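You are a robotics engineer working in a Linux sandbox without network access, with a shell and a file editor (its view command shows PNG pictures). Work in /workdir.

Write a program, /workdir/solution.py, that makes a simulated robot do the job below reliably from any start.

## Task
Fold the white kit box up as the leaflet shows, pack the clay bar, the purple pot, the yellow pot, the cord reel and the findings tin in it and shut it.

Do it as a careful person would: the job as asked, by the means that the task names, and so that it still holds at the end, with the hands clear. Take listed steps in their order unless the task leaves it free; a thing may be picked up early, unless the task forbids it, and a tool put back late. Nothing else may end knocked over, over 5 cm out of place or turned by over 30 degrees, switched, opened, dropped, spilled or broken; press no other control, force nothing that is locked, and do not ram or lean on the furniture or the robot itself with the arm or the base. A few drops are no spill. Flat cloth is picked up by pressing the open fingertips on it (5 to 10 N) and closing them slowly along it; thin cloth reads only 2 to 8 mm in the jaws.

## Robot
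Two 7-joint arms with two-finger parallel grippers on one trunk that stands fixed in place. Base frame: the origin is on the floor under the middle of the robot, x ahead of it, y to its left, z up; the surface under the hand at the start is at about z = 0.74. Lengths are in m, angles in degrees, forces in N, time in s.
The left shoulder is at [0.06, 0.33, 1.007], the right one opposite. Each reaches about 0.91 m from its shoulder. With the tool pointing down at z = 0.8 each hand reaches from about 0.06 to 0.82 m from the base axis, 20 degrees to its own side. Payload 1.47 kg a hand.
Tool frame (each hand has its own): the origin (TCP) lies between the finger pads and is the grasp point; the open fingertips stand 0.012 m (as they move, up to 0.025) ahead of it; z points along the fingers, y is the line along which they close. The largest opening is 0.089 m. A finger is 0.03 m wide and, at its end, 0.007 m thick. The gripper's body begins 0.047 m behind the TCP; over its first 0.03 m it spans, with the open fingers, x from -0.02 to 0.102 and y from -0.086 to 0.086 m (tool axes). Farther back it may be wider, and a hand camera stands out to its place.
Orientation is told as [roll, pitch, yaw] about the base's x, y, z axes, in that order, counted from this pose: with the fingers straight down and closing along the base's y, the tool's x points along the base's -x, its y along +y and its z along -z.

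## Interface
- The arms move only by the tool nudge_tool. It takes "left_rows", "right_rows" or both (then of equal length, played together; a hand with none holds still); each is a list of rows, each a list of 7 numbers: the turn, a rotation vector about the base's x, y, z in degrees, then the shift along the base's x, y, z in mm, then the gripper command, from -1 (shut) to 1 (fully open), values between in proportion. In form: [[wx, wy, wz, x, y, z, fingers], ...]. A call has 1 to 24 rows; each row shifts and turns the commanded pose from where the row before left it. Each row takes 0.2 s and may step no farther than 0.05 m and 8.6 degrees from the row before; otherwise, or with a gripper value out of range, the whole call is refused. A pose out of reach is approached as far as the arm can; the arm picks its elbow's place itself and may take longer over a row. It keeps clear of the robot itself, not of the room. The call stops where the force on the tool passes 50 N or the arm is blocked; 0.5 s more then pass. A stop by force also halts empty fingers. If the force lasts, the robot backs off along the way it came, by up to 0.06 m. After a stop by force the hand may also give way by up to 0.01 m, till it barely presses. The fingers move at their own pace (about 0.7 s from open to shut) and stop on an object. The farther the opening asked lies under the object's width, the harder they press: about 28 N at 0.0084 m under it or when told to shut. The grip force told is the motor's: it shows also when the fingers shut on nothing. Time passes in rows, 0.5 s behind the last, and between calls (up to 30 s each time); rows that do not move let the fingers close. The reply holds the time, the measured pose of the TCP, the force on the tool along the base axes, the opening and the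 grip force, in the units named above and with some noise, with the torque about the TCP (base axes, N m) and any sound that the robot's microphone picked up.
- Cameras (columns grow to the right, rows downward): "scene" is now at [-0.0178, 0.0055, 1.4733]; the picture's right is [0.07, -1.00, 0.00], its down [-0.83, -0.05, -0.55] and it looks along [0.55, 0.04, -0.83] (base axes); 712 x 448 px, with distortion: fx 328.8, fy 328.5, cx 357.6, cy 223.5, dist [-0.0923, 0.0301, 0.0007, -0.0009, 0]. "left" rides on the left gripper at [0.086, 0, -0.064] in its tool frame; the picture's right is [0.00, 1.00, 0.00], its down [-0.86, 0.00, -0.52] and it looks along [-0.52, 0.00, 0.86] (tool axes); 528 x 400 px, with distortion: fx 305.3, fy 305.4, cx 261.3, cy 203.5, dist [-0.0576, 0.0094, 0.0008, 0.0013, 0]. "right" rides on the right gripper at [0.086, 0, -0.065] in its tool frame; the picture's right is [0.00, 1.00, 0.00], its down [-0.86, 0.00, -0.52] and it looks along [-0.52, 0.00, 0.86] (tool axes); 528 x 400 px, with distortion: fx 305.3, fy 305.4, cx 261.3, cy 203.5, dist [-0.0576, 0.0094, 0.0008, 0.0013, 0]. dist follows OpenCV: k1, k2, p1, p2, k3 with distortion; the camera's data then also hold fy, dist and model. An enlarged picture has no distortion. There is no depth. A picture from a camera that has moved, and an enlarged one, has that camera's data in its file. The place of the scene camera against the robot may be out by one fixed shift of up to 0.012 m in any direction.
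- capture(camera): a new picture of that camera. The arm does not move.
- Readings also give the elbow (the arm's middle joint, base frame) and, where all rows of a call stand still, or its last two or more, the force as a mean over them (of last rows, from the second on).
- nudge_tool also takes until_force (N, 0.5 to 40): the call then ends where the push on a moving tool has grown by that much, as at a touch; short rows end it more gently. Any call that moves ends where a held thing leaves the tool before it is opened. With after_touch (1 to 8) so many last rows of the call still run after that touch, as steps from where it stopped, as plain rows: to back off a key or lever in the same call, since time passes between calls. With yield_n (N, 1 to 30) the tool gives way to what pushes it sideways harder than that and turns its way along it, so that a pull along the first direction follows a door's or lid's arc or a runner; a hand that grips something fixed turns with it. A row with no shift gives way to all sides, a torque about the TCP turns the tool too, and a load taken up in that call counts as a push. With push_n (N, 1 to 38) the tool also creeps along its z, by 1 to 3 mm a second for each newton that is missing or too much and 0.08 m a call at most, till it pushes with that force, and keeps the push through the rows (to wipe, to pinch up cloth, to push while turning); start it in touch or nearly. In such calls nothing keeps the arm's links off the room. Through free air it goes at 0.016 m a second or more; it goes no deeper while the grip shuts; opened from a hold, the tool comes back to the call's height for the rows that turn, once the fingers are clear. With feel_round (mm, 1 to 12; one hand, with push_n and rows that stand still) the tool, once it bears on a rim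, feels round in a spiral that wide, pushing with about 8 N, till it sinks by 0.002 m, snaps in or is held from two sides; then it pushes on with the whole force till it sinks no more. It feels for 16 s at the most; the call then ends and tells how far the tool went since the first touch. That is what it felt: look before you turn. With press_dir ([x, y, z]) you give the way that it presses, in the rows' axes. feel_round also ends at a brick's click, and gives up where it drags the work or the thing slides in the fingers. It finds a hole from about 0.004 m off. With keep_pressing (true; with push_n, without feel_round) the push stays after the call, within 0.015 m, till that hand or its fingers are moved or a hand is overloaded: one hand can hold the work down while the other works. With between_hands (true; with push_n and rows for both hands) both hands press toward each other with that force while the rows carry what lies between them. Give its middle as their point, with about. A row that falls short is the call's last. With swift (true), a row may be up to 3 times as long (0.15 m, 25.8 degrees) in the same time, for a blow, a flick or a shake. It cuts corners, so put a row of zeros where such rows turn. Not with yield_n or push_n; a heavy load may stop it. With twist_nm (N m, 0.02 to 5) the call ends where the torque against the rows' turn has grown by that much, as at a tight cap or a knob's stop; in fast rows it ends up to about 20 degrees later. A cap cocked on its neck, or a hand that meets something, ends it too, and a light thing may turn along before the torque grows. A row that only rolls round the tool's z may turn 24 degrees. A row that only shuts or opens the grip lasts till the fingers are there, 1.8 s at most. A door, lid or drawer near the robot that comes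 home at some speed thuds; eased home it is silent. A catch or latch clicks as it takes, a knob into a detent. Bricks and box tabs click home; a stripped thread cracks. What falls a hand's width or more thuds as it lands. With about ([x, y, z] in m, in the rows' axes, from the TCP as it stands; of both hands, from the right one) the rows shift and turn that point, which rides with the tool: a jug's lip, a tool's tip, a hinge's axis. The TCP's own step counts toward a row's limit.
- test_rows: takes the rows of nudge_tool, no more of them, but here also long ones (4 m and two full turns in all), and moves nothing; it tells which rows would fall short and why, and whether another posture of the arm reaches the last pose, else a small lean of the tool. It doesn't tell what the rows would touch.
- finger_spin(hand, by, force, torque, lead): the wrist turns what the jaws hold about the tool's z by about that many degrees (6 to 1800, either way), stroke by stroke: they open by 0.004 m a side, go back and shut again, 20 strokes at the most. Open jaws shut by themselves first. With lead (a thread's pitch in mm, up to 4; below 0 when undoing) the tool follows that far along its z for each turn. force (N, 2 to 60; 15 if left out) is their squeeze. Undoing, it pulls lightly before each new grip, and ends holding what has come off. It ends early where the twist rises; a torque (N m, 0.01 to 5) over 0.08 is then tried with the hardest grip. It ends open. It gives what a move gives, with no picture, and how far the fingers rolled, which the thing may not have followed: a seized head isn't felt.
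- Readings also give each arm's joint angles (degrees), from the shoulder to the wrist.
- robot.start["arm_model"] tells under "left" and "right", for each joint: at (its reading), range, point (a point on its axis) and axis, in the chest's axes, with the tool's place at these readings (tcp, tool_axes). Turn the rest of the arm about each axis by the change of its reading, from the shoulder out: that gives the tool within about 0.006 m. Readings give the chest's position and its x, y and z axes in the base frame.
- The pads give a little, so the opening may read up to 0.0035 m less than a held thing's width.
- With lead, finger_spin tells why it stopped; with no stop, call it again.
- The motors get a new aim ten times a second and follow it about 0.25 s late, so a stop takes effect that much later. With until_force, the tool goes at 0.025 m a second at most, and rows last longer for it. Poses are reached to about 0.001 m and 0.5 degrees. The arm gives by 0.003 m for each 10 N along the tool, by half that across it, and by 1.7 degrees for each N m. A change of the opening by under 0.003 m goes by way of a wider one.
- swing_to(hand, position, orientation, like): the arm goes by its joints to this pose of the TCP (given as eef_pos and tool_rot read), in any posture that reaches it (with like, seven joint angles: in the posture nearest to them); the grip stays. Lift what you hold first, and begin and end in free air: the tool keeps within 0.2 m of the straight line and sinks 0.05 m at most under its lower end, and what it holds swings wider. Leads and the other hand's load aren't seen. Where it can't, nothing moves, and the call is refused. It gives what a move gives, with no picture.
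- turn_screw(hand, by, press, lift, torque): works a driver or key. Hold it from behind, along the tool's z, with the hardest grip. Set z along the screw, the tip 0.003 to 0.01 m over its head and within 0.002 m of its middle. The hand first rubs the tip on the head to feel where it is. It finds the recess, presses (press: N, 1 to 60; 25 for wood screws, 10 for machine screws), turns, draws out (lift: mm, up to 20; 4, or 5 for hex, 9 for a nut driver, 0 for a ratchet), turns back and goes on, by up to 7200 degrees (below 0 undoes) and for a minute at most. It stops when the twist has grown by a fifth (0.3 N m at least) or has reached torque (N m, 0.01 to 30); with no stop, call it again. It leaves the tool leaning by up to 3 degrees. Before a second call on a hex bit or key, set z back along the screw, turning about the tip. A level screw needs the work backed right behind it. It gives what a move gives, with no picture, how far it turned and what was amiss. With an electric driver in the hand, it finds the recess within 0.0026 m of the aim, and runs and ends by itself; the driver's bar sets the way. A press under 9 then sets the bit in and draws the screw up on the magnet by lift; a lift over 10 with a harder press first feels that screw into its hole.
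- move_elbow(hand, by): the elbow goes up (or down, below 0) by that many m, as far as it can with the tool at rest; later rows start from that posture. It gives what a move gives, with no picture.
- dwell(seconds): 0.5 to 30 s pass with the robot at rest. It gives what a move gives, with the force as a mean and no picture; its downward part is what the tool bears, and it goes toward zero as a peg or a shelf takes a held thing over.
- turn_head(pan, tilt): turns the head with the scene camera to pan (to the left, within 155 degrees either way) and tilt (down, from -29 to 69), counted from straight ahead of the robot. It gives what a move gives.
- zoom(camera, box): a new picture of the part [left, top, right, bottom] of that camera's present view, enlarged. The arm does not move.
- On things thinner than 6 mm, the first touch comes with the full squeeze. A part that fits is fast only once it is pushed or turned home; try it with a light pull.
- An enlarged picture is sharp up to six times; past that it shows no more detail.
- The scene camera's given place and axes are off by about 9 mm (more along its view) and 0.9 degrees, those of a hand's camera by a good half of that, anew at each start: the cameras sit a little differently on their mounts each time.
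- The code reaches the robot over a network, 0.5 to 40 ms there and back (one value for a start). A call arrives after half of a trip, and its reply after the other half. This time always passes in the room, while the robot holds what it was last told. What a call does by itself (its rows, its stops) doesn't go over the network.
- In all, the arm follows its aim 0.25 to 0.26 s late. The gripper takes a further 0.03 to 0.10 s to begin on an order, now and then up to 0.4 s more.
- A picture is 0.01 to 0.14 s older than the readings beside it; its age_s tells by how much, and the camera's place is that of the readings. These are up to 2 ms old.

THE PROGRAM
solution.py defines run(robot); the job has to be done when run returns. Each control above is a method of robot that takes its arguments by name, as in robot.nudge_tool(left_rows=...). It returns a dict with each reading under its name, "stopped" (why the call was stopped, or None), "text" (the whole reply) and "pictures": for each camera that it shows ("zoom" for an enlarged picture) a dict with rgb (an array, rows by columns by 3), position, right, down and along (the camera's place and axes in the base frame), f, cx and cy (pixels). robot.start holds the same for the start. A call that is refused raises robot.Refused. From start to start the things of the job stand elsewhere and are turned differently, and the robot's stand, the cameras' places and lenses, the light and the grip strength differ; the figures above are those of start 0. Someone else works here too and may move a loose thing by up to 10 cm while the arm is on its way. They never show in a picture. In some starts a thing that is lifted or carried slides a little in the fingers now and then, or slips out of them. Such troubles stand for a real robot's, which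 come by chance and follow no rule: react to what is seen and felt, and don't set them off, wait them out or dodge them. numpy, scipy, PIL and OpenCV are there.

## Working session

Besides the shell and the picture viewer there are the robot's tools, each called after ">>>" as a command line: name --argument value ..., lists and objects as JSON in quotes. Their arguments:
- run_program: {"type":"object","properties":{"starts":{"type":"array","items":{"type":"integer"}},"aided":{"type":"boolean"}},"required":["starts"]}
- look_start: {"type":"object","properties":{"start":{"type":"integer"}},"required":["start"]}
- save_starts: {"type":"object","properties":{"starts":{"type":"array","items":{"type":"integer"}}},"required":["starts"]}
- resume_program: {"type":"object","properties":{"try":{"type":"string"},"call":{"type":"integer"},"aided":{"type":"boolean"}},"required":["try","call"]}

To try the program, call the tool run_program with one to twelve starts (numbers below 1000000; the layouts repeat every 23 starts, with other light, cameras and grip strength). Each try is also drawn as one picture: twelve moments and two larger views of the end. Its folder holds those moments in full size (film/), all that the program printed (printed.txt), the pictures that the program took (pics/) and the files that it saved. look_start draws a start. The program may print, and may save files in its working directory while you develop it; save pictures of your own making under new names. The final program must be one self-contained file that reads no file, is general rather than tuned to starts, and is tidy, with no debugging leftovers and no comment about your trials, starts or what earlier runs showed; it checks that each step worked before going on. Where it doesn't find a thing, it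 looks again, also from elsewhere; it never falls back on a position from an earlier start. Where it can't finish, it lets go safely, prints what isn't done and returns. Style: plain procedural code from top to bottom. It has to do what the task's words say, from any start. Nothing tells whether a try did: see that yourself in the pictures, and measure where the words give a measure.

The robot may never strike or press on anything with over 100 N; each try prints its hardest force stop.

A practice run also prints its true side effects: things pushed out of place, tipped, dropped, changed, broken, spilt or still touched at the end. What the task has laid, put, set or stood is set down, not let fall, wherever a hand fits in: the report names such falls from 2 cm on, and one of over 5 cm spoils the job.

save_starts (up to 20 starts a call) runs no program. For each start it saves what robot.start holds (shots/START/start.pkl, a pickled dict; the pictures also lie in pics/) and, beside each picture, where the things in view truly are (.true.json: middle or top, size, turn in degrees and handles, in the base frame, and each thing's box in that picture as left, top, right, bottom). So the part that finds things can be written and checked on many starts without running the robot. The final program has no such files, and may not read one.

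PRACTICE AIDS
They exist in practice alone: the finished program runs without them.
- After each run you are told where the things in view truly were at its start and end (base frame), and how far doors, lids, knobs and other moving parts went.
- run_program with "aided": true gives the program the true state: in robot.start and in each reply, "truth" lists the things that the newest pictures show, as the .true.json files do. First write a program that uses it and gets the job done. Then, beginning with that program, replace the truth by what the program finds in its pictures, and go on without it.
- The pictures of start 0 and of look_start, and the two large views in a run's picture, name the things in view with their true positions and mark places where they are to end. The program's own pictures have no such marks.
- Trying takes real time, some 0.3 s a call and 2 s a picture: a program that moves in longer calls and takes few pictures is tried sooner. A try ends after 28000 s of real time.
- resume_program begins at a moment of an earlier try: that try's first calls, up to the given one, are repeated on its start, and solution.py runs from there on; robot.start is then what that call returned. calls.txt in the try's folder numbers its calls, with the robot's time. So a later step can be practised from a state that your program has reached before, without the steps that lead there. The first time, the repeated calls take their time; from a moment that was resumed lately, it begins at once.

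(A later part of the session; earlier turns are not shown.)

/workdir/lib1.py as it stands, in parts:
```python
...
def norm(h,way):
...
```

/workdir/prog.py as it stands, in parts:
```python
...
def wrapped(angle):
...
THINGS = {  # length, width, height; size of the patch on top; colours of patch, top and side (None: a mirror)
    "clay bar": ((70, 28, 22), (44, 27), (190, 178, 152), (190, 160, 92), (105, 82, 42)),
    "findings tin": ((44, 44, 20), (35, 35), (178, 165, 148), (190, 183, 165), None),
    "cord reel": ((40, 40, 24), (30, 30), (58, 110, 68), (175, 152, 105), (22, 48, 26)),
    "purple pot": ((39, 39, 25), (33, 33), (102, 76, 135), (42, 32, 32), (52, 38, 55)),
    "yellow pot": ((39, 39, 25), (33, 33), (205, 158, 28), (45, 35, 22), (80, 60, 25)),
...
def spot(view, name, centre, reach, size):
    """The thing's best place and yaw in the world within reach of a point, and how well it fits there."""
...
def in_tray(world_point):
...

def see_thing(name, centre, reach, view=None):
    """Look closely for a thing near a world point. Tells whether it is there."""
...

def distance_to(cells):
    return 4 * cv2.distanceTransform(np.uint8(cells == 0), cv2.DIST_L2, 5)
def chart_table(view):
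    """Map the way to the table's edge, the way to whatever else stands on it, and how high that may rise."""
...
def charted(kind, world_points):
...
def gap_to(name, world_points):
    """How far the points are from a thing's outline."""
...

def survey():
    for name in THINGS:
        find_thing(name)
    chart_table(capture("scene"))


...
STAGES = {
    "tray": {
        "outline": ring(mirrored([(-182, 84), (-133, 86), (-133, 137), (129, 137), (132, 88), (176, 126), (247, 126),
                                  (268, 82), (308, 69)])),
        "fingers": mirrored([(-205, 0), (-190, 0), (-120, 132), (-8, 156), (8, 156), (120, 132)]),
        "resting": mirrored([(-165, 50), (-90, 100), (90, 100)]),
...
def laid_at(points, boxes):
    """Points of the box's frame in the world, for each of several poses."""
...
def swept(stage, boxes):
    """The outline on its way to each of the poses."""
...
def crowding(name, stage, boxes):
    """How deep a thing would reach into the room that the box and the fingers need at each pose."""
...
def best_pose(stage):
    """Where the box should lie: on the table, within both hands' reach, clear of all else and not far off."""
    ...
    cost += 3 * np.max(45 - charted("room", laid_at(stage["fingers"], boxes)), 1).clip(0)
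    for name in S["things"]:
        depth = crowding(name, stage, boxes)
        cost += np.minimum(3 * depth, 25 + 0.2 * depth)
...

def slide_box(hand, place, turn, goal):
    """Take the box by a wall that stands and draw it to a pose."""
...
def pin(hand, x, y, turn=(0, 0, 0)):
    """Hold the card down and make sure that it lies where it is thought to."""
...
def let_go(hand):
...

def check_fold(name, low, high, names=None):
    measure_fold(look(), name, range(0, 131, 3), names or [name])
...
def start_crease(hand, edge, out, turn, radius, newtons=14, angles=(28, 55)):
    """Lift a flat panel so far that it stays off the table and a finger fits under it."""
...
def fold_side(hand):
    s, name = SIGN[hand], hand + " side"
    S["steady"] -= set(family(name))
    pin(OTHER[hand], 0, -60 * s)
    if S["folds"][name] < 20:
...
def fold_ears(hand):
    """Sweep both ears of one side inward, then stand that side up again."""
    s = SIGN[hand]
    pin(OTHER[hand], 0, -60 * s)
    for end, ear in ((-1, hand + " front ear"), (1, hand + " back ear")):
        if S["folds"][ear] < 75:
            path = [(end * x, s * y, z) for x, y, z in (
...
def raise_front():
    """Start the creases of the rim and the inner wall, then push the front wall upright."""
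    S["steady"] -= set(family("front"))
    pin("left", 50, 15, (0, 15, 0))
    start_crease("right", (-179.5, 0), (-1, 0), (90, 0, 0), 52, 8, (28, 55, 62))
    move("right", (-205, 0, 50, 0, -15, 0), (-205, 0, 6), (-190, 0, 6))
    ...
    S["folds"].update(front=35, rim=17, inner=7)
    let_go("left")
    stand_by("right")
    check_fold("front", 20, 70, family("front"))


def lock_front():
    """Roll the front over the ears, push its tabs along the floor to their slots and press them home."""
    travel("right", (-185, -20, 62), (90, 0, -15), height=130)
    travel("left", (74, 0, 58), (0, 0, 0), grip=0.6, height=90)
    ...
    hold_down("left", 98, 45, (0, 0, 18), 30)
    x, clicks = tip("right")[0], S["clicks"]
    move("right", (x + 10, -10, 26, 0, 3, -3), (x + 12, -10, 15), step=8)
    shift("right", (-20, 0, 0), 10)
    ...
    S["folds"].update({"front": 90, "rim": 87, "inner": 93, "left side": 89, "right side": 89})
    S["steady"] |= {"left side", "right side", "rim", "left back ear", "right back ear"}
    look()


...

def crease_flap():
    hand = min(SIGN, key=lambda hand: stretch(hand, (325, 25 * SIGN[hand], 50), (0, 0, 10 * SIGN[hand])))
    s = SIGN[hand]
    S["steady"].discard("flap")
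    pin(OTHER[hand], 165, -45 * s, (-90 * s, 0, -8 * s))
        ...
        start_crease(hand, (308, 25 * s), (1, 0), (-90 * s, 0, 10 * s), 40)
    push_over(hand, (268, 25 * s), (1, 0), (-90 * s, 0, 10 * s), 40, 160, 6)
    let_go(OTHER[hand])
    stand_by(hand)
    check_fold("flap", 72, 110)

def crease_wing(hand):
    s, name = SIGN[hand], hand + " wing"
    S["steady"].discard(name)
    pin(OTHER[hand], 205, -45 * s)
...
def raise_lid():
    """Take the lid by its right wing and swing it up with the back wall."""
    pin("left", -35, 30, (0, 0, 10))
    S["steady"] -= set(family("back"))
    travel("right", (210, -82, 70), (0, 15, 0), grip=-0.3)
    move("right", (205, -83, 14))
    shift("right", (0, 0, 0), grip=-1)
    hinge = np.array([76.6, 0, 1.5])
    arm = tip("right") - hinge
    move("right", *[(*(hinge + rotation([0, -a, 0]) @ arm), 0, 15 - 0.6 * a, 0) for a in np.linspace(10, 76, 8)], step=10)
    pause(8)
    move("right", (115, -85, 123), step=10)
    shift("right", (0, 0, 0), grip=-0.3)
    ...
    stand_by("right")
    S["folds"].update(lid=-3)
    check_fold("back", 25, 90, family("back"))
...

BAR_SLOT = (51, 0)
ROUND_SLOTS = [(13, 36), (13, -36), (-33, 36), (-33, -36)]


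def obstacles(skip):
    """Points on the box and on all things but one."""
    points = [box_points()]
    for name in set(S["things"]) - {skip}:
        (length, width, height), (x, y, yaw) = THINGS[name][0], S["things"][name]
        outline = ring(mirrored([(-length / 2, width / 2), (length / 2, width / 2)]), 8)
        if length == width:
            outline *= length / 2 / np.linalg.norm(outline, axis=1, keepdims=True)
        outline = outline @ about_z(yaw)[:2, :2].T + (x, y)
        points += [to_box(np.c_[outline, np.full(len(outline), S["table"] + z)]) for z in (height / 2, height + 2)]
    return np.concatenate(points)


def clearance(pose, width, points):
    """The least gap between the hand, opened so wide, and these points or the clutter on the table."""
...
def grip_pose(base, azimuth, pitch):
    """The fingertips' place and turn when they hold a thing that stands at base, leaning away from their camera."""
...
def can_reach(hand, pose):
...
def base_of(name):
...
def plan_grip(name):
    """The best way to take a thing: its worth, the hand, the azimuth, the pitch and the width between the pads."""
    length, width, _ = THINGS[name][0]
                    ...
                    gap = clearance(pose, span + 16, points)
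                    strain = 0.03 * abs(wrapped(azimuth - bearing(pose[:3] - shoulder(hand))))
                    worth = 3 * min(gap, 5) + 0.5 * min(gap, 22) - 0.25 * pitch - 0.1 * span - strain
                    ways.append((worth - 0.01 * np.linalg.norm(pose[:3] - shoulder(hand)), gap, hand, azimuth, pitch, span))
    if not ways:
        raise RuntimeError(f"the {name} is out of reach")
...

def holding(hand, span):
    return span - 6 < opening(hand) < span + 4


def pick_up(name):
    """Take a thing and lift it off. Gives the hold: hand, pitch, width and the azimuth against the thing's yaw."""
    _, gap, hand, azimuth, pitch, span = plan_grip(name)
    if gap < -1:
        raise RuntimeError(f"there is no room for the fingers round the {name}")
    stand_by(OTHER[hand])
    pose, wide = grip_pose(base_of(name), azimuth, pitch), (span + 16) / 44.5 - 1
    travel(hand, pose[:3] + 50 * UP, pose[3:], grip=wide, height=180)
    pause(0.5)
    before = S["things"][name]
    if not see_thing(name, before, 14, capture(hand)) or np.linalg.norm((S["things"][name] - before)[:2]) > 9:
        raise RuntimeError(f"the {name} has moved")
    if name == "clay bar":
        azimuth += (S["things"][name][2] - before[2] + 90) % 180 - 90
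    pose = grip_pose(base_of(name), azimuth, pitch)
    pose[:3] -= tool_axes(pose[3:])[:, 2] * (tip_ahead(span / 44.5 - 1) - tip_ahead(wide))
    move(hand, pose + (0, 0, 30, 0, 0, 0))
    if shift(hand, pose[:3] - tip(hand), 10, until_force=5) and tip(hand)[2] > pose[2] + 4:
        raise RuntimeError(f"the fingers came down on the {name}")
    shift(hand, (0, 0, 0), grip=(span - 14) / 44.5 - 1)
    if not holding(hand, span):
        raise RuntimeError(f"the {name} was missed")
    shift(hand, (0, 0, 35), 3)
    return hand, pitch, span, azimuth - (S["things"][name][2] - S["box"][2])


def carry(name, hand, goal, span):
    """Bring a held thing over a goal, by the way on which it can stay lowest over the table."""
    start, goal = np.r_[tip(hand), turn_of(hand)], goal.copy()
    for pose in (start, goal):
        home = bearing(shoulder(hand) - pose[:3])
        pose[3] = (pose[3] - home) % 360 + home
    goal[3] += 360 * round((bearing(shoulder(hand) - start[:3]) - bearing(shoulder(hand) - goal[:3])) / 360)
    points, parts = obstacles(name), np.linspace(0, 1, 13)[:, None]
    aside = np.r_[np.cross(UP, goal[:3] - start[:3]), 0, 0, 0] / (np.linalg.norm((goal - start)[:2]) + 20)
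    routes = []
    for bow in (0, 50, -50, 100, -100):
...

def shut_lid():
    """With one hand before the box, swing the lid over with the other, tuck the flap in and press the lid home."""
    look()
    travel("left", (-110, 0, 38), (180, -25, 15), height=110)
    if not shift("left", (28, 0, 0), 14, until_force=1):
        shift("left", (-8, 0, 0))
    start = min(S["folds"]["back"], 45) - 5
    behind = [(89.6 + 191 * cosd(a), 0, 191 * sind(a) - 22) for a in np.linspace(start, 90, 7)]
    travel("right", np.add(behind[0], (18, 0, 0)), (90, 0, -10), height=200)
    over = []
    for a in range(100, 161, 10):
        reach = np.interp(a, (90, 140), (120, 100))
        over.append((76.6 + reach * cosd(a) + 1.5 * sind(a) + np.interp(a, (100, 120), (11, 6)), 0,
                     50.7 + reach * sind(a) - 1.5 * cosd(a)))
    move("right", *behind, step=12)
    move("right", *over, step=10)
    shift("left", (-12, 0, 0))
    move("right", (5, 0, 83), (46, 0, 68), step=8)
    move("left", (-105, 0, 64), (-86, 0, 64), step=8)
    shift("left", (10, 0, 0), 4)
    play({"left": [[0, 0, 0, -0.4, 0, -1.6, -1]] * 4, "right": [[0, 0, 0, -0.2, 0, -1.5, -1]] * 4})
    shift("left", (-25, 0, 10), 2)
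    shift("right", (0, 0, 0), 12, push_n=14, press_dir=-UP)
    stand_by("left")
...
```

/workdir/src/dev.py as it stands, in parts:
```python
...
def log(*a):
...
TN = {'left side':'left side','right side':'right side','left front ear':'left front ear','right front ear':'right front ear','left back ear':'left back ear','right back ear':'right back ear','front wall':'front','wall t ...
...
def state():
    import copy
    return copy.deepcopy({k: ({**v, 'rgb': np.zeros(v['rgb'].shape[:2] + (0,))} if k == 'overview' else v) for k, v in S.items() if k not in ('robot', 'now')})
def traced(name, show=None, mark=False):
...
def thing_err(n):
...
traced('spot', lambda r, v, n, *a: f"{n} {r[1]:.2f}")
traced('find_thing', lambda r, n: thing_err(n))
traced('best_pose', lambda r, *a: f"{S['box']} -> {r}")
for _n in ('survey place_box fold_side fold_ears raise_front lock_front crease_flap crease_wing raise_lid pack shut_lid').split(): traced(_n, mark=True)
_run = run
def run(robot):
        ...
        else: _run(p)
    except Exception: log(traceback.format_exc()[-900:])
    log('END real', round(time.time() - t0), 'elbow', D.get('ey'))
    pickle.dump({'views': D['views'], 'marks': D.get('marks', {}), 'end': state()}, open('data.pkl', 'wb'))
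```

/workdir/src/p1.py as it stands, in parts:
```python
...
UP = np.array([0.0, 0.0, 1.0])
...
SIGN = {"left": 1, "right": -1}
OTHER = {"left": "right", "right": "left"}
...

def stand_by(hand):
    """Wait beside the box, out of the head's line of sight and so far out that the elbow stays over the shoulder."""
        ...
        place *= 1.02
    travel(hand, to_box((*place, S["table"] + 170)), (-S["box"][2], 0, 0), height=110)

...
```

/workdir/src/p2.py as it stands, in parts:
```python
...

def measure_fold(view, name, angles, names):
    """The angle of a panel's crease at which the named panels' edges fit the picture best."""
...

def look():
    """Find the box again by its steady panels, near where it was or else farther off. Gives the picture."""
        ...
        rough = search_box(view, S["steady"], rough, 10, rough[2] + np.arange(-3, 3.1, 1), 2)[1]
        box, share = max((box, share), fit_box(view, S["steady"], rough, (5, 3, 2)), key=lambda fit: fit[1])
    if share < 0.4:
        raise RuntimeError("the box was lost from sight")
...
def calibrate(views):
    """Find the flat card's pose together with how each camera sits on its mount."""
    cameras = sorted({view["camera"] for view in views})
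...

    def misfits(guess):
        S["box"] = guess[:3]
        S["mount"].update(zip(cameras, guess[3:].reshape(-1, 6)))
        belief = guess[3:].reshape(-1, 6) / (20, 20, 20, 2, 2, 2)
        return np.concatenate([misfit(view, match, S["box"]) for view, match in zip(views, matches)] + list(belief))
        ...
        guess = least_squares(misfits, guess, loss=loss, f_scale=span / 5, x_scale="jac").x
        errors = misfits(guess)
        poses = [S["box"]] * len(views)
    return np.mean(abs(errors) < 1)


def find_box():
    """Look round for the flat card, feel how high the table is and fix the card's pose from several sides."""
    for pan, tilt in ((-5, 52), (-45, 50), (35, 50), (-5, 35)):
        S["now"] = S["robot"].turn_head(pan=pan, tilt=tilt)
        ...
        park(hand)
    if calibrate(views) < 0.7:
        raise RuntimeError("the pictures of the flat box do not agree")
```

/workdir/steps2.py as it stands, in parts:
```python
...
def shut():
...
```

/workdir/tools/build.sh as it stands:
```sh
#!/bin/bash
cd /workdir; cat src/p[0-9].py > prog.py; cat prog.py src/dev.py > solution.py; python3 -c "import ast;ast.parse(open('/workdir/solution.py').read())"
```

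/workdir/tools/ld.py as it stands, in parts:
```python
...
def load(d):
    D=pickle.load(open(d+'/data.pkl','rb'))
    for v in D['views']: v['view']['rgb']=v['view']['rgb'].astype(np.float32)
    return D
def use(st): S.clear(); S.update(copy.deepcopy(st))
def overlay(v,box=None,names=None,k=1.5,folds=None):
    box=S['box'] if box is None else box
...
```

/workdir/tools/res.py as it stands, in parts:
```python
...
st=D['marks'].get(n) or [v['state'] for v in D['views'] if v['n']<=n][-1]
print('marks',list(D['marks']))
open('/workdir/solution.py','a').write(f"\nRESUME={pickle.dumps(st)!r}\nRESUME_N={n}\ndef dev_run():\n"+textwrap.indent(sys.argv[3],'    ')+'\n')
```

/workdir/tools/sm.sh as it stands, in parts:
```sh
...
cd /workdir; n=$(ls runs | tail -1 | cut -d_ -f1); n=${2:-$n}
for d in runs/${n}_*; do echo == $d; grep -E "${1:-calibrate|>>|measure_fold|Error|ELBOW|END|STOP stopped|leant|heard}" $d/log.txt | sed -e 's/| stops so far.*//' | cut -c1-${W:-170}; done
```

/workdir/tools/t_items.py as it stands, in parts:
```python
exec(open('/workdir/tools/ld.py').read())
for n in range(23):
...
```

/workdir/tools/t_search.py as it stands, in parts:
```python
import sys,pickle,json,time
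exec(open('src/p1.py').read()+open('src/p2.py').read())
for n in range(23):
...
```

View /workdir/view/a.png

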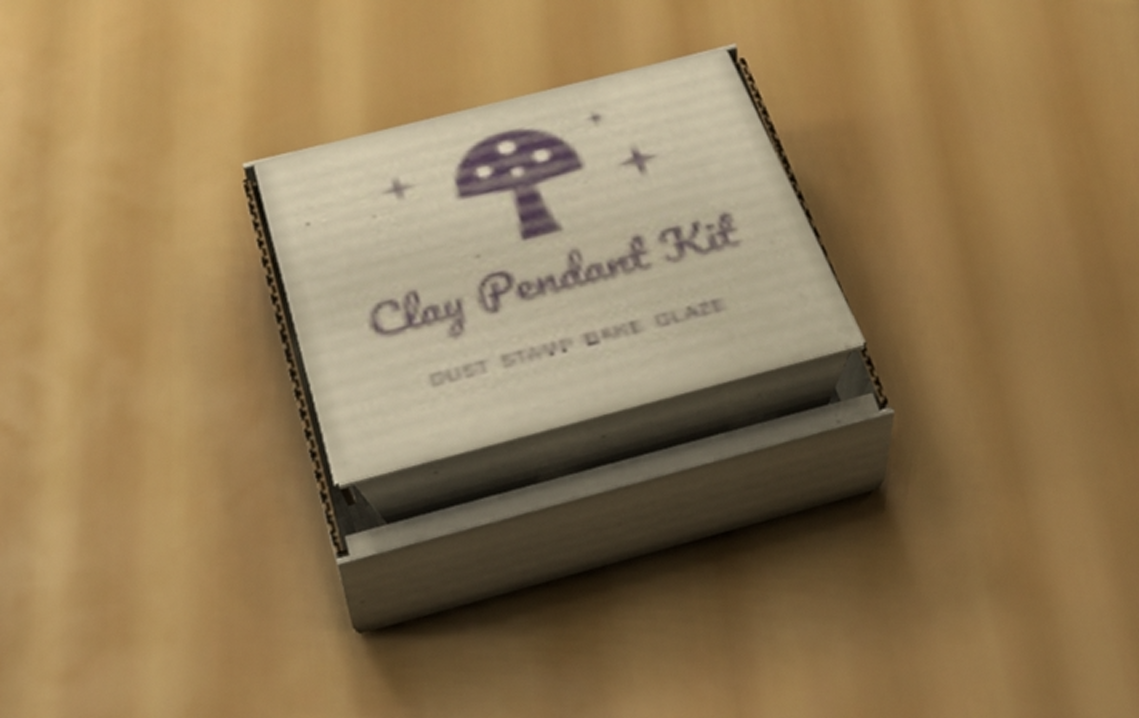

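```bash
cd /workdir && python3 - <<'E'
def sub(path, old, new, count=1):
    s=open(path).read()
    assert old in s, (path, old)
    open(path,'w').write(s.replace(old,new) if count==0 else s.replace(old,new,count))
def between(path, a, b, new):
    s=open(path).read(); i=s.index(a); j=s.index(b,i) if b else len(s)
    open(path,'w').write(s[:i]+new+s[j:])

# p2: look, calibrate, find_box
sub('src/p2.py','''        box, share = max((box, share), fit_box(view, S["steady"], rough, (5, 3, 2)), key=lambda fit: fit[1])
''','''        other, other_share = fit_box(view, S["steady"], rough, (5, 3, 2))
        if other_share > share + 0.1:
            box, share = other, other_share
''')
sub('src/p2.py','''    """Find the flat card's pose together with how each camera sits on its mount."""''',
 '''    """Find the flat card's pose and how each camera sits on its mount. Tells how well the worst picture agrees."""''')
sub('src/p2.py','''        errors = misfits(guess)
        poses = [S["box"]] * len(views)
    return np.mean(abs(errors) < 1)
''','''        misfits(guess)
        poses = [S["box"]] * len(views)
    return min(np.mean(abs(misfit(view, match, S["box"])) < 1) for view, match in zip(views, matches))
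''')
sub('src/p2.py','''    for pan, tilt in ((-5, 52), (-45, 50), (35, 50), (-5, 35)):''','''    S["mount"] = {camera: np.zeros(6) for camera in ("scene", *SIGN)}
    for pan, tilt in ((-5, 52), (-45, 50), (35, 50), (-5, 35)):''')
sub('src/p2.py','''    if calibrate(views) < 0.7:''','''    if calibrate(views + [box_picture(50)]) < 0.55:''')

# p3: looking from elsewhere
between('src/p3.py','def see_thing','def distance_to','''def see_thing(name, centre, reach, view=None, sure=0.6):
    """Look closely for a thing near a world point. Tells whether it is there."""
    view = view or zoom(level_grid(centre, reach + 45, reach + 45, 12).reshape(-1, 3))
    place, score = spot(view, name, centre, reach, 2)
    if score > sure:
        S["things"][name] = spot(view, name, place, 4, 0.8)[0]
    return score > sure


def see_from_head(name):
    """Look for a thing where it last was, then in the tray, then all over the table."""
    if name in S["things"] and see_thing(name, S["things"][name], 60):
        return True
    if in_tray(S["box"]) and see_thing(name, S["box"], 75):
        return True
    place, score = spot(capture("scene"), name, S["box"][:2] + (130, -80), 460, 3)
    return score > 0.45 and see_thing(name, place, 30)


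def see_from_hand(name, place):
    """Look for a thing with a hand's camera, from high over a place."""
    hand = min(SIGN, key=lambda hand: stretch(hand, place, (0, 0, 0)))
    travel(hand, place + 220 * UP, (-90 * SIGN[hand] - S["box"][2], 0, 0), grip=1, height=220)
    pause(0.5)
    view = capture(hand)
    stand_by(hand, 220)
    place, score = spot(view, name, to_world(place), 170, 3)
    return score > 0.45 and see_thing(name, place, 20, view)


def find_thing(name):
    if see_from_head(name):
        return
    places = [to_box((*S["things"].pop(name)[:2], S["table"]))] if name in S["things"] else []
    places += [np.array([x, y, 0.0]) for x, y in ((0, 0), (60, -190), (300, -170), (340, 20), (200, 190), (-60, 190))]
    if not any(see_from_hand(name, place) for place in places if charted("ledge", to_world(place)) > -60):
        raise RuntimeError(f"the {name} was not found")


''')
between('src/p3.py','def survey',None,'''def survey():
    for name in THINGS:
        see_from_head(name)
    chart_table(capture("scene"))
''')
sub('src/p1.py','def stand_by(hand):','def stand_by(hand, height=110):')
sub('src/p1.py','(-S["box"][2], 0, 0), height=110)','(-S["box"][2], 0, 0), height=height)')

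# p4: placing
between('src/p4.py','def slide_box',None,'''def slide_box(goal):
    """Take the box by a wall that stands and draw it to a pose."""
    hand, place, turn = "right", np.array([-73.0, 0, 25]), (90, 0, 0)
    if S["stage"] == "tray":
        lean = 90 - S["folds"]["left side"]
        hand, place, turn = "left", np.array([0, 89 + 24 * sind(lean), 24 * cosd(lean)]), (0, 0, lean)
    back = -tool_axes(turn)[:, 2]
    travel(hand, place + 45 * back, turn, grip=-0.1)
    look()
    if np.linalg.norm(tip(hand) - place - 45 * back) > 15:
        raise RuntimeError("the box has moved")
    move(hand, (*(place + 45 * back), *turn), place, step=15)
    shift(hand, (0, 0, 0), grip=-0.85 if S["stage"] == "lid" else -1)
    held, turn = tip(hand), turn_of(hand)
    path = []
    for pose in np.linspace(S["box"], goal, 5)[1:]:
        spin = pose[2] - S["box"][2]
        path.append((*to_box(to_world(held, pose)), turn[0] + spin, *(about_z(spin)[:2, :2] @ turn[1:])))
    move(hand, *path, step=15)
    S["box"] = goal.copy()
    shift(hand, (0, 0, 0), grip=-0.1)
    shift(hand, 60 * back, 3)
    stand_by(hand)
    look()


def place_box(stage):
    """Bring the box to a good pose for a stage of the work. Things in its way are stood aside first."""
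    S["stage"] = stage
    for name in set(THINGS) - set(S["packed"]):
        see_from_head(name)
    goal = best_pose(STAGES[stage])
    for name in sorted(set(S["things"]) - set(S["packed"])):
        if crowding(name, STAGES[stage], goal[None]) > 2:
            pick_up(name)
            stand_aside(goal)
    if np.linalg.norm((goal - S["box"]) * (1, 1, 3)) > 9:
        slide_box(goal)
    if np.linalg.norm((goal - S["box"]) * (1, 1, 3)) > 20:
        raise RuntimeError("the box did not slide into reach")
    S["placed"] = goal
''')
sub('src/p4.py','''    for name in S["things"]:
        depth''','''    for name in set(S["things"]) - set(S["packed"]):
        depth''')

# p5
sub('src/p5.py','''def check_fold(''','''def work_on(name):
    S["panel"] = name
    S["steady"] -= set(family(name))


def check_fold(''')
sub('src/p5.py','''    S["steady"] -= set(family(name))
    pin(OTHER[hand], 0, -60 * s)''','''    work_on(name)
    pin(OTHER[hand], 0, -60 * s)''')
sub('src/p5.py','''    s = SIGN[hand]
    pin(OTHER[hand], 0, -60 * s)
    for end''','''    s = SIGN[hand]
    work_on(hand + " side")
    pin(OTHER[hand], 0, -60 * s)
    for end''')
sub('src/p5.py','''    S["steady"] -= set(family("front"))
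    pin("left", 50, 15, (0, 15, 0))
    start_crease(''','''    work_on("front")
    pin("left", 50, 15, (0, 15, 0))
    if S["folds"]["front"] < 8:
        start_crease(''')
sub('src/p5.py','''def lock_front():
    """Roll''','''def roll_front():
    """Roll''')
sub('src/p5.py','''    x, clicks = tip("right")[0], S["clicks"]
''','''    x = tip("right")[0]
''')
sub('src/p5.py','''    let_go("left")
    if S["clicks"] == clicks:
''','''    let_go("left")


def lock_front():
    if not S["clicks"]:
        roll_front()
    if not S["clicks"]:
''')
sub('src/p5.py','''    S["steady"] |= {"left side", "right side", "rim", "left back ear", "right back ear"}
''','''    S["steady"] |= {"left side", "right side", "rim", "left back ear", "right back ear"}
    S.update(panel=None, stage=None)
''')

# p6
sub('src/p6.py','''def crease_flap():
''','''def crease_flap():
    """Crease the flap short of a right angle, so that it will press on the front wall and keep the lid down."""
''')
sub('src/p6.py','S["steady"].discard("flap")','work_on("flap")')
sub('src/p6.py','S["steady"].discard(name)','work_on(name)')
sub('src/p6.py','40, 160, 6)','40, 135, 5)')
sub('src/p6.py','check_fold("flap", 72, 110)','check_fold("flap", 62, 110)')
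between('src/p6.py','''    pin("left", -35, 30''','''    pause(8)''','''    pin("left", -35, 30, (0, 0, 10))
    work_on("back")
    hinge, start = np.array([76.6, 0, 1.5]), S["folds"]["back"]
    swing = [(*(hinge + rotation([0, -a, 0]) @ (128.4, -83, 12.5)), 0, 15 - 0.6 * a, 0)
             for a in np.linspace(start, 76, 9)]
    travel("right", np.add(swing[0][:3], (5, 1, 56)), swing[0][3:], grip=-0.3, height=85 + 3 * start)
    move("right", swing[0])
    shift("right", (0, 0, 0), grip=-1)
    move("right", *swing[1:], step=10)
''')
sub('src/p6.py','S["folds"].update(lid=-3)','S["folds"].update(lid=4)')

# p7
sub('src/p7.py','''BAR_SLOT = (51, 0)
ROUND_SLOTS = [(13, 36), (13, -36), (-33, 36), (-33, -36)]


def obstacles(skip):
    """Points on the box and on all things but one."""
    points = [box_points()]
    for name in set(S["things"]) - {skip}:
        (length, width, height), (x, y, yaw) = THINGS[name][0], S["things"][name]
        outline = ring(mirrored([(-length / 2, width / 2), (length / 2, width / 2)]), 8)
        if length == width:
            outline *= length / 2 / np.linalg.norm(outline, axis=1, keepdims=True)
        outline = outline @ about_z(yaw)[:2, :2].T + (x, y)
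        points += [to_box(np.c_[outline, np.full(len(outline), S["table"] + z)]) for z in (height / 2, height + 2)]
    return np.concatenate(points)
''','''BAR_SLOTS = [(51, 0)]
ROUND_SLOTS = [(13, 36), (13, -36), (-33, 36), (-33, -36)]


def footprint(name, yaw):
    """Points round a thing's middle, along its outline."""
    length, width, _ = THINGS[name][0]
    outline = ring(mirrored([(-length / 2, width / 2), (length / 2, width / 2)]), 8)
    if length == width:
        outline *= length / 2 / np.linalg.norm(outline, axis=1, keepdims=True)
    return np.c_[outline, np.zeros(len(outline))] @ about_z(yaw).T


def obstacles(skip):
    """Points on the box and on all things but one."""
    points = [box_points()]
    for name in set(S["things"]) - {skip}:
        outline = base_of(name) + footprint(name, S["things"][name][2] - S["box"][2])
        points += [outline + THINGS[name][0][2] * part * UP for part in (0.5, 1)]
    return np.concatenate(points)
''')
between('src/p7.py','def holding',None,'''def holding(hand, span):
    return span - 6 < opening(hand) < span + 4


def pick_up(name):
    """Take a thing and lift it off."""
    _, gap, hand, azimuth, pitch, span = plan_grip(name)
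    if gap < -1:
        raise RuntimeError(f"there is no room for the fingers round the {name}")
    pose, wide = grip_pose(base_of(name), azimuth, pitch), (span + 16) / 44.5 - 1
    travel(hand, pose[:3] + 50 * UP, pose[3:], grip=wide, height=180)
    pause(0.5)
    before = S["things"][name]
    if not see_thing(name, before, 14, capture(hand), 0.5) or np.linalg.norm((S["things"][name] - before)[:2]) > 9:
        raise RuntimeError(f"the {name} has moved")
    if name == "clay bar":
        azimuth += (S["things"][name][2] - before[2] + 90) % 180 - 90
    pose = grip_pose(base_of(name), azimuth, pitch)
    pose[:3] -= tool_axes(pose[3:])[:, 2] * (tip_ahead(span / 44.5 - 1) - tip_ahead(wide))
    move(hand, pose + (0, 0, 30, 0, 0, 0))
    if shift(hand, pose[:3] - tip(hand), 10, until_force=5) and tip(hand)[2] > pose[2] + 4:
        raise RuntimeError(f"the fingers came down on the {name}")
    shift(hand, (0, 0, 0), grip=(span - 14) / 44.5 - 1)
    if not holding(hand, span):
        raise RuntimeError(f"the {name} was missed")
    S["held"] = (name, hand, pitch, span, azimuth - (S["things"][name][2] - S["box"][2]))
    shift(hand, (0, 0, 20), 2)


def carry(goal):
    """Bring the held thing over a goal, by the way on which it can stay lowest over the table."""
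    name, hand, _, span, _ = S["held"]
    start, goal = np.r_[tip(hand), turn_of(hand)], goal.copy()
    for pose in (start, goal):
        home = bearing(shoulder(hand) - pose[:3])
        pose[3] = (pose[3] - home) % 360 + home
    goal[3] += 360 * round((bearing(shoulder(hand) - start[:3]) - bearing(shoulder(hand) - goal[:3])) / 360)
    points, parts = obstacles(name), np.linspace(0, 1, 13)[:, None]
    aside = np.r_[np.cross(UP, goal[:3] - start[:3]), 0, 0, 0] / (np.linalg.norm((goal - start)[:2]) + 20)
    routes = []
    for bow in (0, 50, -50, 100, -100):
        poses = start + (goal - start) * parts + aside * bow * np.sin(np.pi * parts ** 1.5)
        for pose in poses:
            under = points[np.linalg.norm(points[:, :2] - pose[:2], axis=1) < THINGS[name][0][0] / 2 + 30, 2]
            pose[2] = max([20, *under]) + goal[2] + 10
            while clearance(pose, span, points) < 12 and pose[2] < 200:
                pose[2] += 12
        poses[:, 2] = np.max([poses[:, 2], np.r_[poses[1:, 2], 0], np.r_[0, poses[:-1, 2]]], 0)
        off_table = np.max(30 - charted("ledge", to_world(poses[:, :3]))).clip(0)
        routes.append((poses[:, 2].mean() + 0.1 * abs(bow) + 2 * off_table, bow, poses))
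    move(hand, *min(routes)[2], step=25)


def set_down(goal, nudge=0):
    """Lower the held thing until it stands, push it a little along x if asked to, and let go."""
    name, hand, _, span, _ = S["held"]
    carry(goal - (nudge, 0, 0, 0, 0, 0))
    move(hand, goal + (-nudge, 0, 38, 0, 0, 0), step=20)
    touched = shift(hand, (0, 0, -46), 20, until_force=3)
    if not holding(hand, span):
        raise RuntimeError(f"the {name} slipped out of the fingers")
    if not touched or tip(hand)[2] > goal[2] + 14:
        raise RuntimeError(f"the {name} did not come to stand")
    shift(hand, (nudge, 0, 0.5), 2)
    shift(hand, (0, 0, 0), grip=(span + 9) / 44.5 - 1)
    S["held"], S["things"][name] = None, np.r_[to_world(goal[:3])[:2], goal[3] + S["box"][2] - S["held"][4]]
    shift(hand, (0, 0, 110 - tip(hand)[2]), 6)
    stand_by(hand)


def stand_aside(box):
    """Stand the held thing on the table: near, easy to take again and clear of the box's way to a pose."""
    name, hand, pitch, span, _ = S["held"]
    grid = level_grid(S["box"][:2] + (100, 0), 400, 20, 0).reshape(-1, 3)
    radius, points, stage = THINGS[name][0][0] / 2, obstacles(name), STAGES[S["stage"]]
    busy = np.r_[to_world(points)[::3, :2], swept(stage, box[None])[0], laid_at(stage["fingers"], box[None])[0]]
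    gap = np.min(np.linalg.norm(grid[:, None, :2] - busy, axis=-1), 1) - radius
    gap = np.min([gap, charted("room", grid) - radius - 10, charted("ledge", grid) - radius], 0)
    for pose in (S["box"], box):
        gap[inside(stage["outline"].tolist(), to_box(grid, pose))] = -100
    strain = np.array([min(stretch(h, place, (0, 0, 0)) for h in SIGN) for place in to_box(grid)]).clip(0)
    cost = 0.05 * np.linalg.norm(to_box(grid) - tip(hand), axis=1) + 0.5 * strain - gap.clip(max=35)
    for place in to_box(grid[np.argsort(cost)[:60]]):
        for swing in (0, 30, -30, 60, -60):
            pose = grip_pose(place, bearing(place - shoulder(hand)) + swing, pitch)
            if can_reach(hand, pose) and clearance(pose, span + 9, points) > 8:
                set_down(pose)
                see_from_head(name)
                return
    raise RuntimeError(f"there is no room to stand the {name}")


# ---------------------------------------------------------------- packing

def count_packed():
    """Find the box again, and in it what has been packed. What now lies elsewhere no longer counts."""
    view = look()
    for name, place in list(S["packed"].items()):
        S["things"][name] = np.r_[to_world((*place[:2], 0))[:2], place[2] + S["box"][2]]
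        if not see_thing(name, S["things"][name], 14, view, 0.45) and see_from_head(name):
            del S["packed"][name]


def free_slot():
    """The hand's pose at the first slot that has room for the held thing and the fingers, and the nudge into it."""
    name, hand, pitch, span, twist = S["held"]
    slots, azimuths, nudge = ROUND_SLOTS, (0, 180), 6
    if name == "clay bar":
        slots, azimuths, nudge = BAR_SLOTS, (twist + 90, twist - 90), 0 if S["packed"] else 6
    for x, y in slots:
        outline = to_world(footprint(name, 90) + (x - nudge, y, 0))
        if all(gap_to(other, outline).min() > 2 for other in set(S["things"]) - {name}):
            poses = [grip_pose((x, y, 3), azimuth, pitch) for azimuth in azimuths]
            gaps = [clearance(pose - (nudge, 0, 0, 0, 0, 0), span + 9, obstacles(name)) if can_reach(hand, pose) else -9
                    for pose in poses]
            if max(gaps) > (1 if pitch else -3):
                return poses[np.argmax(gaps)], nudge
    return None


def pack(name):
    """Put a thing into the tray. A neighbour in the way, or a thing taken at too flat a slant, is stood aside first."""
    for _ in range(5):
        count_packed()
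        if name in S["packed"]:
            return
        find_thing(name)
        cramped = plan_grip(name)[1] < 0
        loose = set(S["things"]) - set(S["packed"]) - {name}
        neighbours = [other for other in loose if gap_to(other, S["things"][name]) < 70]
        if cramped and neighbours:
            pick_up(max(neighbours, key=lambda other: plan_grip(other)[1]))
            stand_aside(S["box"])
            continue
        if not (cramped and in_tray(S["things"][name])):
            pick_up(name)
            slot = free_slot()
            if slot is None:
                stand_aside(S["box"])
                continue
            set_down(*slot)
        S["packed"][name] = np.r_[base_of(name)[:2], S["things"][name][2] - S["box"][2]]
    raise RuntimeError(f"the {name} does not go into the tray")
''')

# p8
between('src/p8.py','def shut_lid','    travel("left", (-110','''def swing_lid():
    """With one hand before the box, swing the lid over with the other and tuck the flap in."""
''')
between('src/p8.py','    shift("right", (0, 0, 0), 12, push_n=14',None,'''

def shut_lid():
    """Swing the lid over unless it is nearly shut, and press it home until its creases have set."""
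    if S["panel"] != "lid":
        for name in THINGS:
            pack(name)
    work_on("lid")
    if S["folds"]["back"] + S["folds"]["lid"] < 166:
        swing_lid()
    else:
        travel("right", (30, 0, 75), (90, 0, -10), height=110)
    shift("right", (0, 0, 0), 12, push_n=14, press_dir=-UP)
    stand_by("left")
    pause(25)
    shift("right", (0, 0, 15), 3)
    shift("right", (20, 0, 120), 6)
    stand_by("right")
    S["folds"].update(back=88, lid=92)
    pause(3)
    check_fold("lid", 89, 100)
''')
open('src/p9.py','w').write('''

# ---------------------------------------------------------------- the job

def back_off():
    """Stand a carried thing on the table, let go of everything and lift both hands clear."""
    if S["held"] and holding(S["held"][1], S["held"][3]):
        shift(S["held"][1], (0, 0, 15), 2)
        stand_aside(S["box"])
    S["held"] = None
    for hand in sorted(SIGN, key=lambda hand: -np.hypot(*tip(hand)[:2])):
        if opening(hand) > 1 and S["now"][hand + "_grip_force"] > 5:
            shift(hand, (0, 0, 0), grip=min((opening(hand) + 12) / 44.5 - 1, 1))
        shift(hand, (0, 0, max(150 - tip(hand)[2], 0)), 8)
    for hand in SIGN:
        if "chart" in S:
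            stand_by(hand, 150)
        else:
            park(hand)


def recover():
    """After a trouble: back off, see how things stand, and bring the box back if it has been moved."""
    back_off()
    if "chart" not in S:
        return
    view = look()
    if S["panel"] == "lid":
        fit = {back: measure_fold(view, "lid", range(0, 101, 4), ["lid"], back=back) for back in range(32, 89, 8)}
        S["folds"]["back"] = max(fit, key=fit.get)
    if S["panel"]:
        for name in family(S["panel"]) if S["panel"] == "front" else [S["panel"]]:
            measure_fold(view, name, range(0, 131, 3), family(name))
    if S["stage"] and S["placed"] is not None and np.linalg.norm((S["box"] - S["placed"]) * (1, 1, 3)) > 45:
        place_box(S["stage"])


def attempt(step, *arguments):
    """Do a step, several times if need be. Tells whether it was done."""
    for tries in range(5):
        try:
            if tries:
                recover()
            step(*arguments)
            return True
        except (RuntimeError, S["robot"].Refused) as trouble:
            print(f"Trouble in {step.__name__}: {trouble}")
    return False


STEPS = [
    ("raise the arms", raise_arms),
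    ("find the box", find_box),
    ("look over the table", survey),
    ("fold the left side up", fold_side, "left"),
    ("bring the card into reach", place_box, "tray"),
    ("fold the right side up", fold_side, "right"),
    ("fold the right ears in", fold_ears, "right"),
    ("fold the left ears in", fold_ears, "left"),
    ("fold the front up", raise_front),
    ("lock the front over the ears", lock_front),
    ("bring the lid into reach", place_box, "lid"),
    ("fold the flap", crease_flap),
    ("fold the right wing", crease_wing, "right"),
    ("fold the left wing", crease_wing, "left"),
    ("raise the back and the lid", raise_lid),
    *[("pack the " + name, pack, name) for name in THINGS],
    ("shut the lid", shut_lid),
]


def run(robot):
    S.update(robot=robot, now=robot.start, table=740.0, box=np.zeros(3), grip={"left": 1, "right": 1}, clicks=0,
             folds=dict.fromkeys(PANELS, 0.0), steady=set(PANELS), panel=None, stage=None, placed=None,
             things={}, packed={}, held=None)
    for number, (_, step, *arguments) in enumerate(STEPS):
        if not attempt(step, *arguments):
            attempt(back_off)
            print("Not done: " + ", ".join(words for words, *_ in STEPS[number:]) + ".")
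            return
    print("The box is folded, packed and shut.")
''')
between('src/p2.py','def measure_fold','def look','''def measure_fold(view, name, angles, names, **others):
    """Find the angle of a panel's crease at which the named panels' edges fit the picture best. Gives that fit."""
    def fit(angle):
        marks = to_world(card_edges(view, names, S["box"], {**S["folds"], **others, name: angle}))
        if len(marks) < 3:
            return 0
        pixels, out, contrast = find_edges(view, marks, 2.5)
        error = np.sum((project(view, marks[:, 0]) - pixels) * out, 1)
        return np.sum(np.clip(contrast, 0, 0.25) * np.exp(-0.5 * error ** 2)) / (len(marks) + 10)

    rough = max(angles, key=fit)
    S["folds"][name] = max(rough + np.arange(-2, 2.1, 0.5), key=fit)
    return fit(S["folds"][name])


''')
sub('src/p4.py','''    S["stage"] = stage
''','''    S.update(stage=stage, placed=None)
''')
# dev
sub('src/dev.py',"""for _n in ('survey place_box fold_side fold_ears raise_front lock_front crease_flap crease_wing raise_lid pack shut_lid').split(): traced(_n, mark=True)
""","""traced('see_thing', lambda r, n, *a: thing_err(n) if r else n + ' unseen')
traced('plan_grip', lambda r, n: f"{n} gap{r[1]:.0f} {r[2:]}")
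_attempt = attempt
def attempt(step, *a):
    log('>>', step.__name__, *a, 'at call', D['n']); D.setdefault('marks', {})[D['n']] = state()
    if 'STOP_AT' in globals() and step.__name__ == STOP_AT: raise KeyboardInterrupt
    return _attempt(step, *a)
_print = print
def print(*a):
    log('PRINT', *a); _print(*a)
def from_step(words):
    for w, step, *a in STEPS[[s[0] for s in STEPS].index(words):]:
        if not attempt(step, *a): log('GAVE UP', w); return
""")
sub('src/dev.py',"""traced('find_thing', lambda r, n: thing_err(n))
""","")
sub('src/dev.py',"except Exception: log","except BaseException: log")
sub('src/dev.py',"""    pickle.dump({'views': D['views'],""","""    log('FINAL', ' '.join(f"{SHORT[k]}{v:.0f}" for k, v in ((TN[k], t['now']) for k, t in D['T'].items() if k in TN)))
    for v in D['views']:
        v['view']['rgb'] = cv2.imencode('.jpg', v['view']['rgb'][..., ::-1], [cv2.IMWRITE_JPEG_QUALITY, 98, cv2.IMWRITE_JPEG_SAMPLING_FACTOR, cv2.IMWRITE_JPEG_SAMPLING_FACTOR_444])[1]
        v['state'].pop('chart', None)
    pickle.dump({'views': D['views'],""")
sub('src/dev.py',"""    return copy.deepcopy({k: ({**v, 'rgb': np.zeros(v['rgb'].shape[:2] + (0,))} if k == 'overview' else v) for k, v in S.items() if k not in ('robot', 'now')})""",
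"""    st = copy.deepcopy({k: ({**v, 'rgb': np.zeros(v['rgb'].shape[:2] + (0,))} if k == 'overview' else v) for k, v in S.items() if k not in ('robot', 'now', 'chart')})
    return {**st, 'chart': S['chart']} if 'chart' in S else st""")
sub('tools/ld.py',"""    for v in D['views']: v['view']['rgb']=v['view']['rgb'].astype(np.float32)""","""    for v in D['views']:
        r=v['view']['rgb']
        v['view']['rgb']=(cv2.imdecode(r,1)[...,::-1] if r.ndim<3 else r).astype(np.float32)
        if 'chart' in D['end']: v['state'].setdefault('chart',D['end']['chart'])""")
sub('tools/res.py',"print('marks'","""if 'chart' in D['end']: st.setdefault('chart',D['end']['chart'])
print('marks'""")
E
sed -i 's/calibrate|>>|measure_fold|Error/calibrate|PRINT|FINAL|measure_fold|Error/' tools/sm.sh; tools/build.sh && python3 -m pyflakes prog.py 2>&1 | head; awk 'length>120' prog.py; nproc; python3 tools/t_items.py
```

```text
python3.13: No module named pyflakes
                    ways.append((worth - 0.01 * np.linalg.norm(pose[:3] - shoulder(hand)), gap, hand, azimuth, pitch, span))
2
 0 box[538  68  -6] cla(565,-179)r0 y-41 fin(308,-121)r0 cor(394,-128)r0 pur(650,-196)r0 yel(857,-227)r25 
 1 box[452  22  -3] cla(616,-189)r0 y-38 fin(431,-196)r0 cor(519,-214)r0 pur(814,-69)r23 yel(819,-151)r18 
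 2 box[459  30  33] cla(633,-172)r0 y-25 fin(334,-176)r0 cor(533,-176)r0 pur(819,-191)r16 yel(680,-56)r0 
 3 box[494  12   4] cla(628,-180)r0 y16 fin(482,-179)r0 cor(353,-133)r0 pur(813,-183)r15 yel(730,-157)r0 
 4 box[555 126  45] cla(833,87)l27 y-8 fin(625,-238)r0 cor(598,-106)r0 pur(915,189)l50 yel(677,-90)r0 
 5 box[504  29  25] cla(640,-169)r0 y-47 fin(404,-207)r0 cor(544,-164)r0 pur(737,-129)r2 yel(778,-200)r7 
 6 box[456  35 -11] cla(597,-191)r0 y-63 fin(390,-157)r0 cor(511,-202)r0 pur(827,-187)r18 yel(753,-167)r3 
 7 box[479  27  10] cla(555,-164)r0 y40 fin(318,-145)r0 cor(730,-75)r4 pur(856,-303)r23 yel(828,-188)r19 
 8 box[484  59   1] cla(760,-178)r4 y-54 fin(444,-199)r0 cor(612,-116)r0 pur(897,-194)r40 yel(806,-82)r20 
 9 box[583  93  65] cla(729,-109)r1 y-36 fin(608,-172)r0 cor(581,-285)r0 pur(824,213)l17 yel(782,54)l17 
10 box[495  39  24] cla(304,-134)r0 y52 fin(389,-200)r0 cor(793,-164)r12 pur(595,-192)r0 yel(706,-153)r0 
11 box[558 170  67] cla(846,96)l30 y-61 fin(544,-109)r0 cor(615,-64)r0 pur(856,212)l25 yel(747,61)l8 
12 box[521 164  45] cla(721,64)l3 y70 fin(592,-30)r0 cor(537,-142)r0 pur(836,215)l20 yel(787,110)l13 
13 box[514  43  36] cla(542,-198)r0 y-80 fin(370,-172)r0 cor(450,-181)r0 pur(788,-9)r22 yel(823,-220)r16 
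14 box[471  44   3] cla(464,-212)r0 y65 fin(349,-191)r0 cor(527,-209)r0 pur(764,-217)r3 yel(609,-140)r0 
15 box[562  52 -25] cla(339,-194)r0 y-73 fin(434,-198)r0 cor(882,-186)r34 pur(763,-213)r3 yel(567,-193)r0 
16 box[551  12   9] cla(637,-185)r0 y50 fin(421,-195)r0 cor(533,-200)r0 pur(809,-104)r19 yel(788,-189)r9 
17 box[608 191  64] cla(835,153)l22 y38 fin(623,-168)r0 cor(719,1)l8 pur(904,267)l39 yel(781,91)l13 
18 box[546  19  63] cla(749,-42)r10 y33 fin(694,-138)r0 cor(844,-25)r37 pur(788,85)l15 yel(863,108)l34 
19 box[568  67 -12] cla(734,-202)r0 y7 fin(542,-147)r0 cor(609,-184)r0 pur(881,-238)r32 yel(831,-108)r24 
20 box[512  57  13] cla(681,-177)r0 y55 fin(325,-259)r0 cor(453,-164)r0 pur(758,-172)r4 yel(857,-264)r24 
21 box[556 -33  59] cla(773,-7)r19 y81 fin(707,-125)r0 cor(692,-277)r0 pur(862,228)l26 yel(859,64)l37 
22 box[ 534 -288   10] cla(487,-502)r0 y-46 fin(308,-424)r0 cor(409,-516)r0 pur(569,-507)r0 yel(738,-496)r0 
```

```bash
cd /workdir && cat > tools/ed.py <<'E'
def sub(path, old, new):
    path='/workdir/src/'+path+'.py' if '/' not in path else path
    s=open(path).read()
    assert s.count(old)==1, (path, s.count(old), old)
    open(path,'w').write(s.replace(old,new))
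def between(path, a, b, new):
    path='/workdir/src/'+path+'.py' if '/' not in path else path
    s=open(path).read(); i=s.index(a); j=s.index(b,i) if b else len(s)
    open(path,'w').write(s[:i]+new+s[j:])
E
python3 - <<'E'
exec(open('/workdir/tools/ed.py').read())
between('p7','''                    strain = 0.03''','''    if not ways''','''                    arm = pose[:3] - shoulder(hand)
                    strain = 0.03 * abs(wrapped(azimuth - bearing(arm))) + 0.01 * np.linalg.norm(arm)
                    worth = 3 * min(gap, 5) + 0.5 * min(gap, 22) - 0.25 * pitch - 0.1 * span - strain
                    ways.append((worth, gap, hand, azimuth, pitch, span))
''')
sub('p7','its worth, the hand, the azimuth, the pitch and the width between the pads.','its worth, the least gap, the hand, the azimuth, the pitch and the span held.')
sub('p8','''        for name in THINGS:
            pack(name)
''','''        count_packed()
        for name in set(THINGS) - set(S["packed"]):
            pack(name)
''')
E
tools/build.sh; awk 'length>120' prog.py
```

```text
(no output)
```

>>> run_program --starts '[1,17,7,22,11,12]' --aided true

```text
start 1: the simulator could not run this start; take another

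start 17: the simulator could not run this start; take another

start 7: the simulator could not run this start; take another

start 22: the simulator could not run this start; take another

start 11: the simulator could not run this start; take another

start 12: the simulator could not run this start; take another
```

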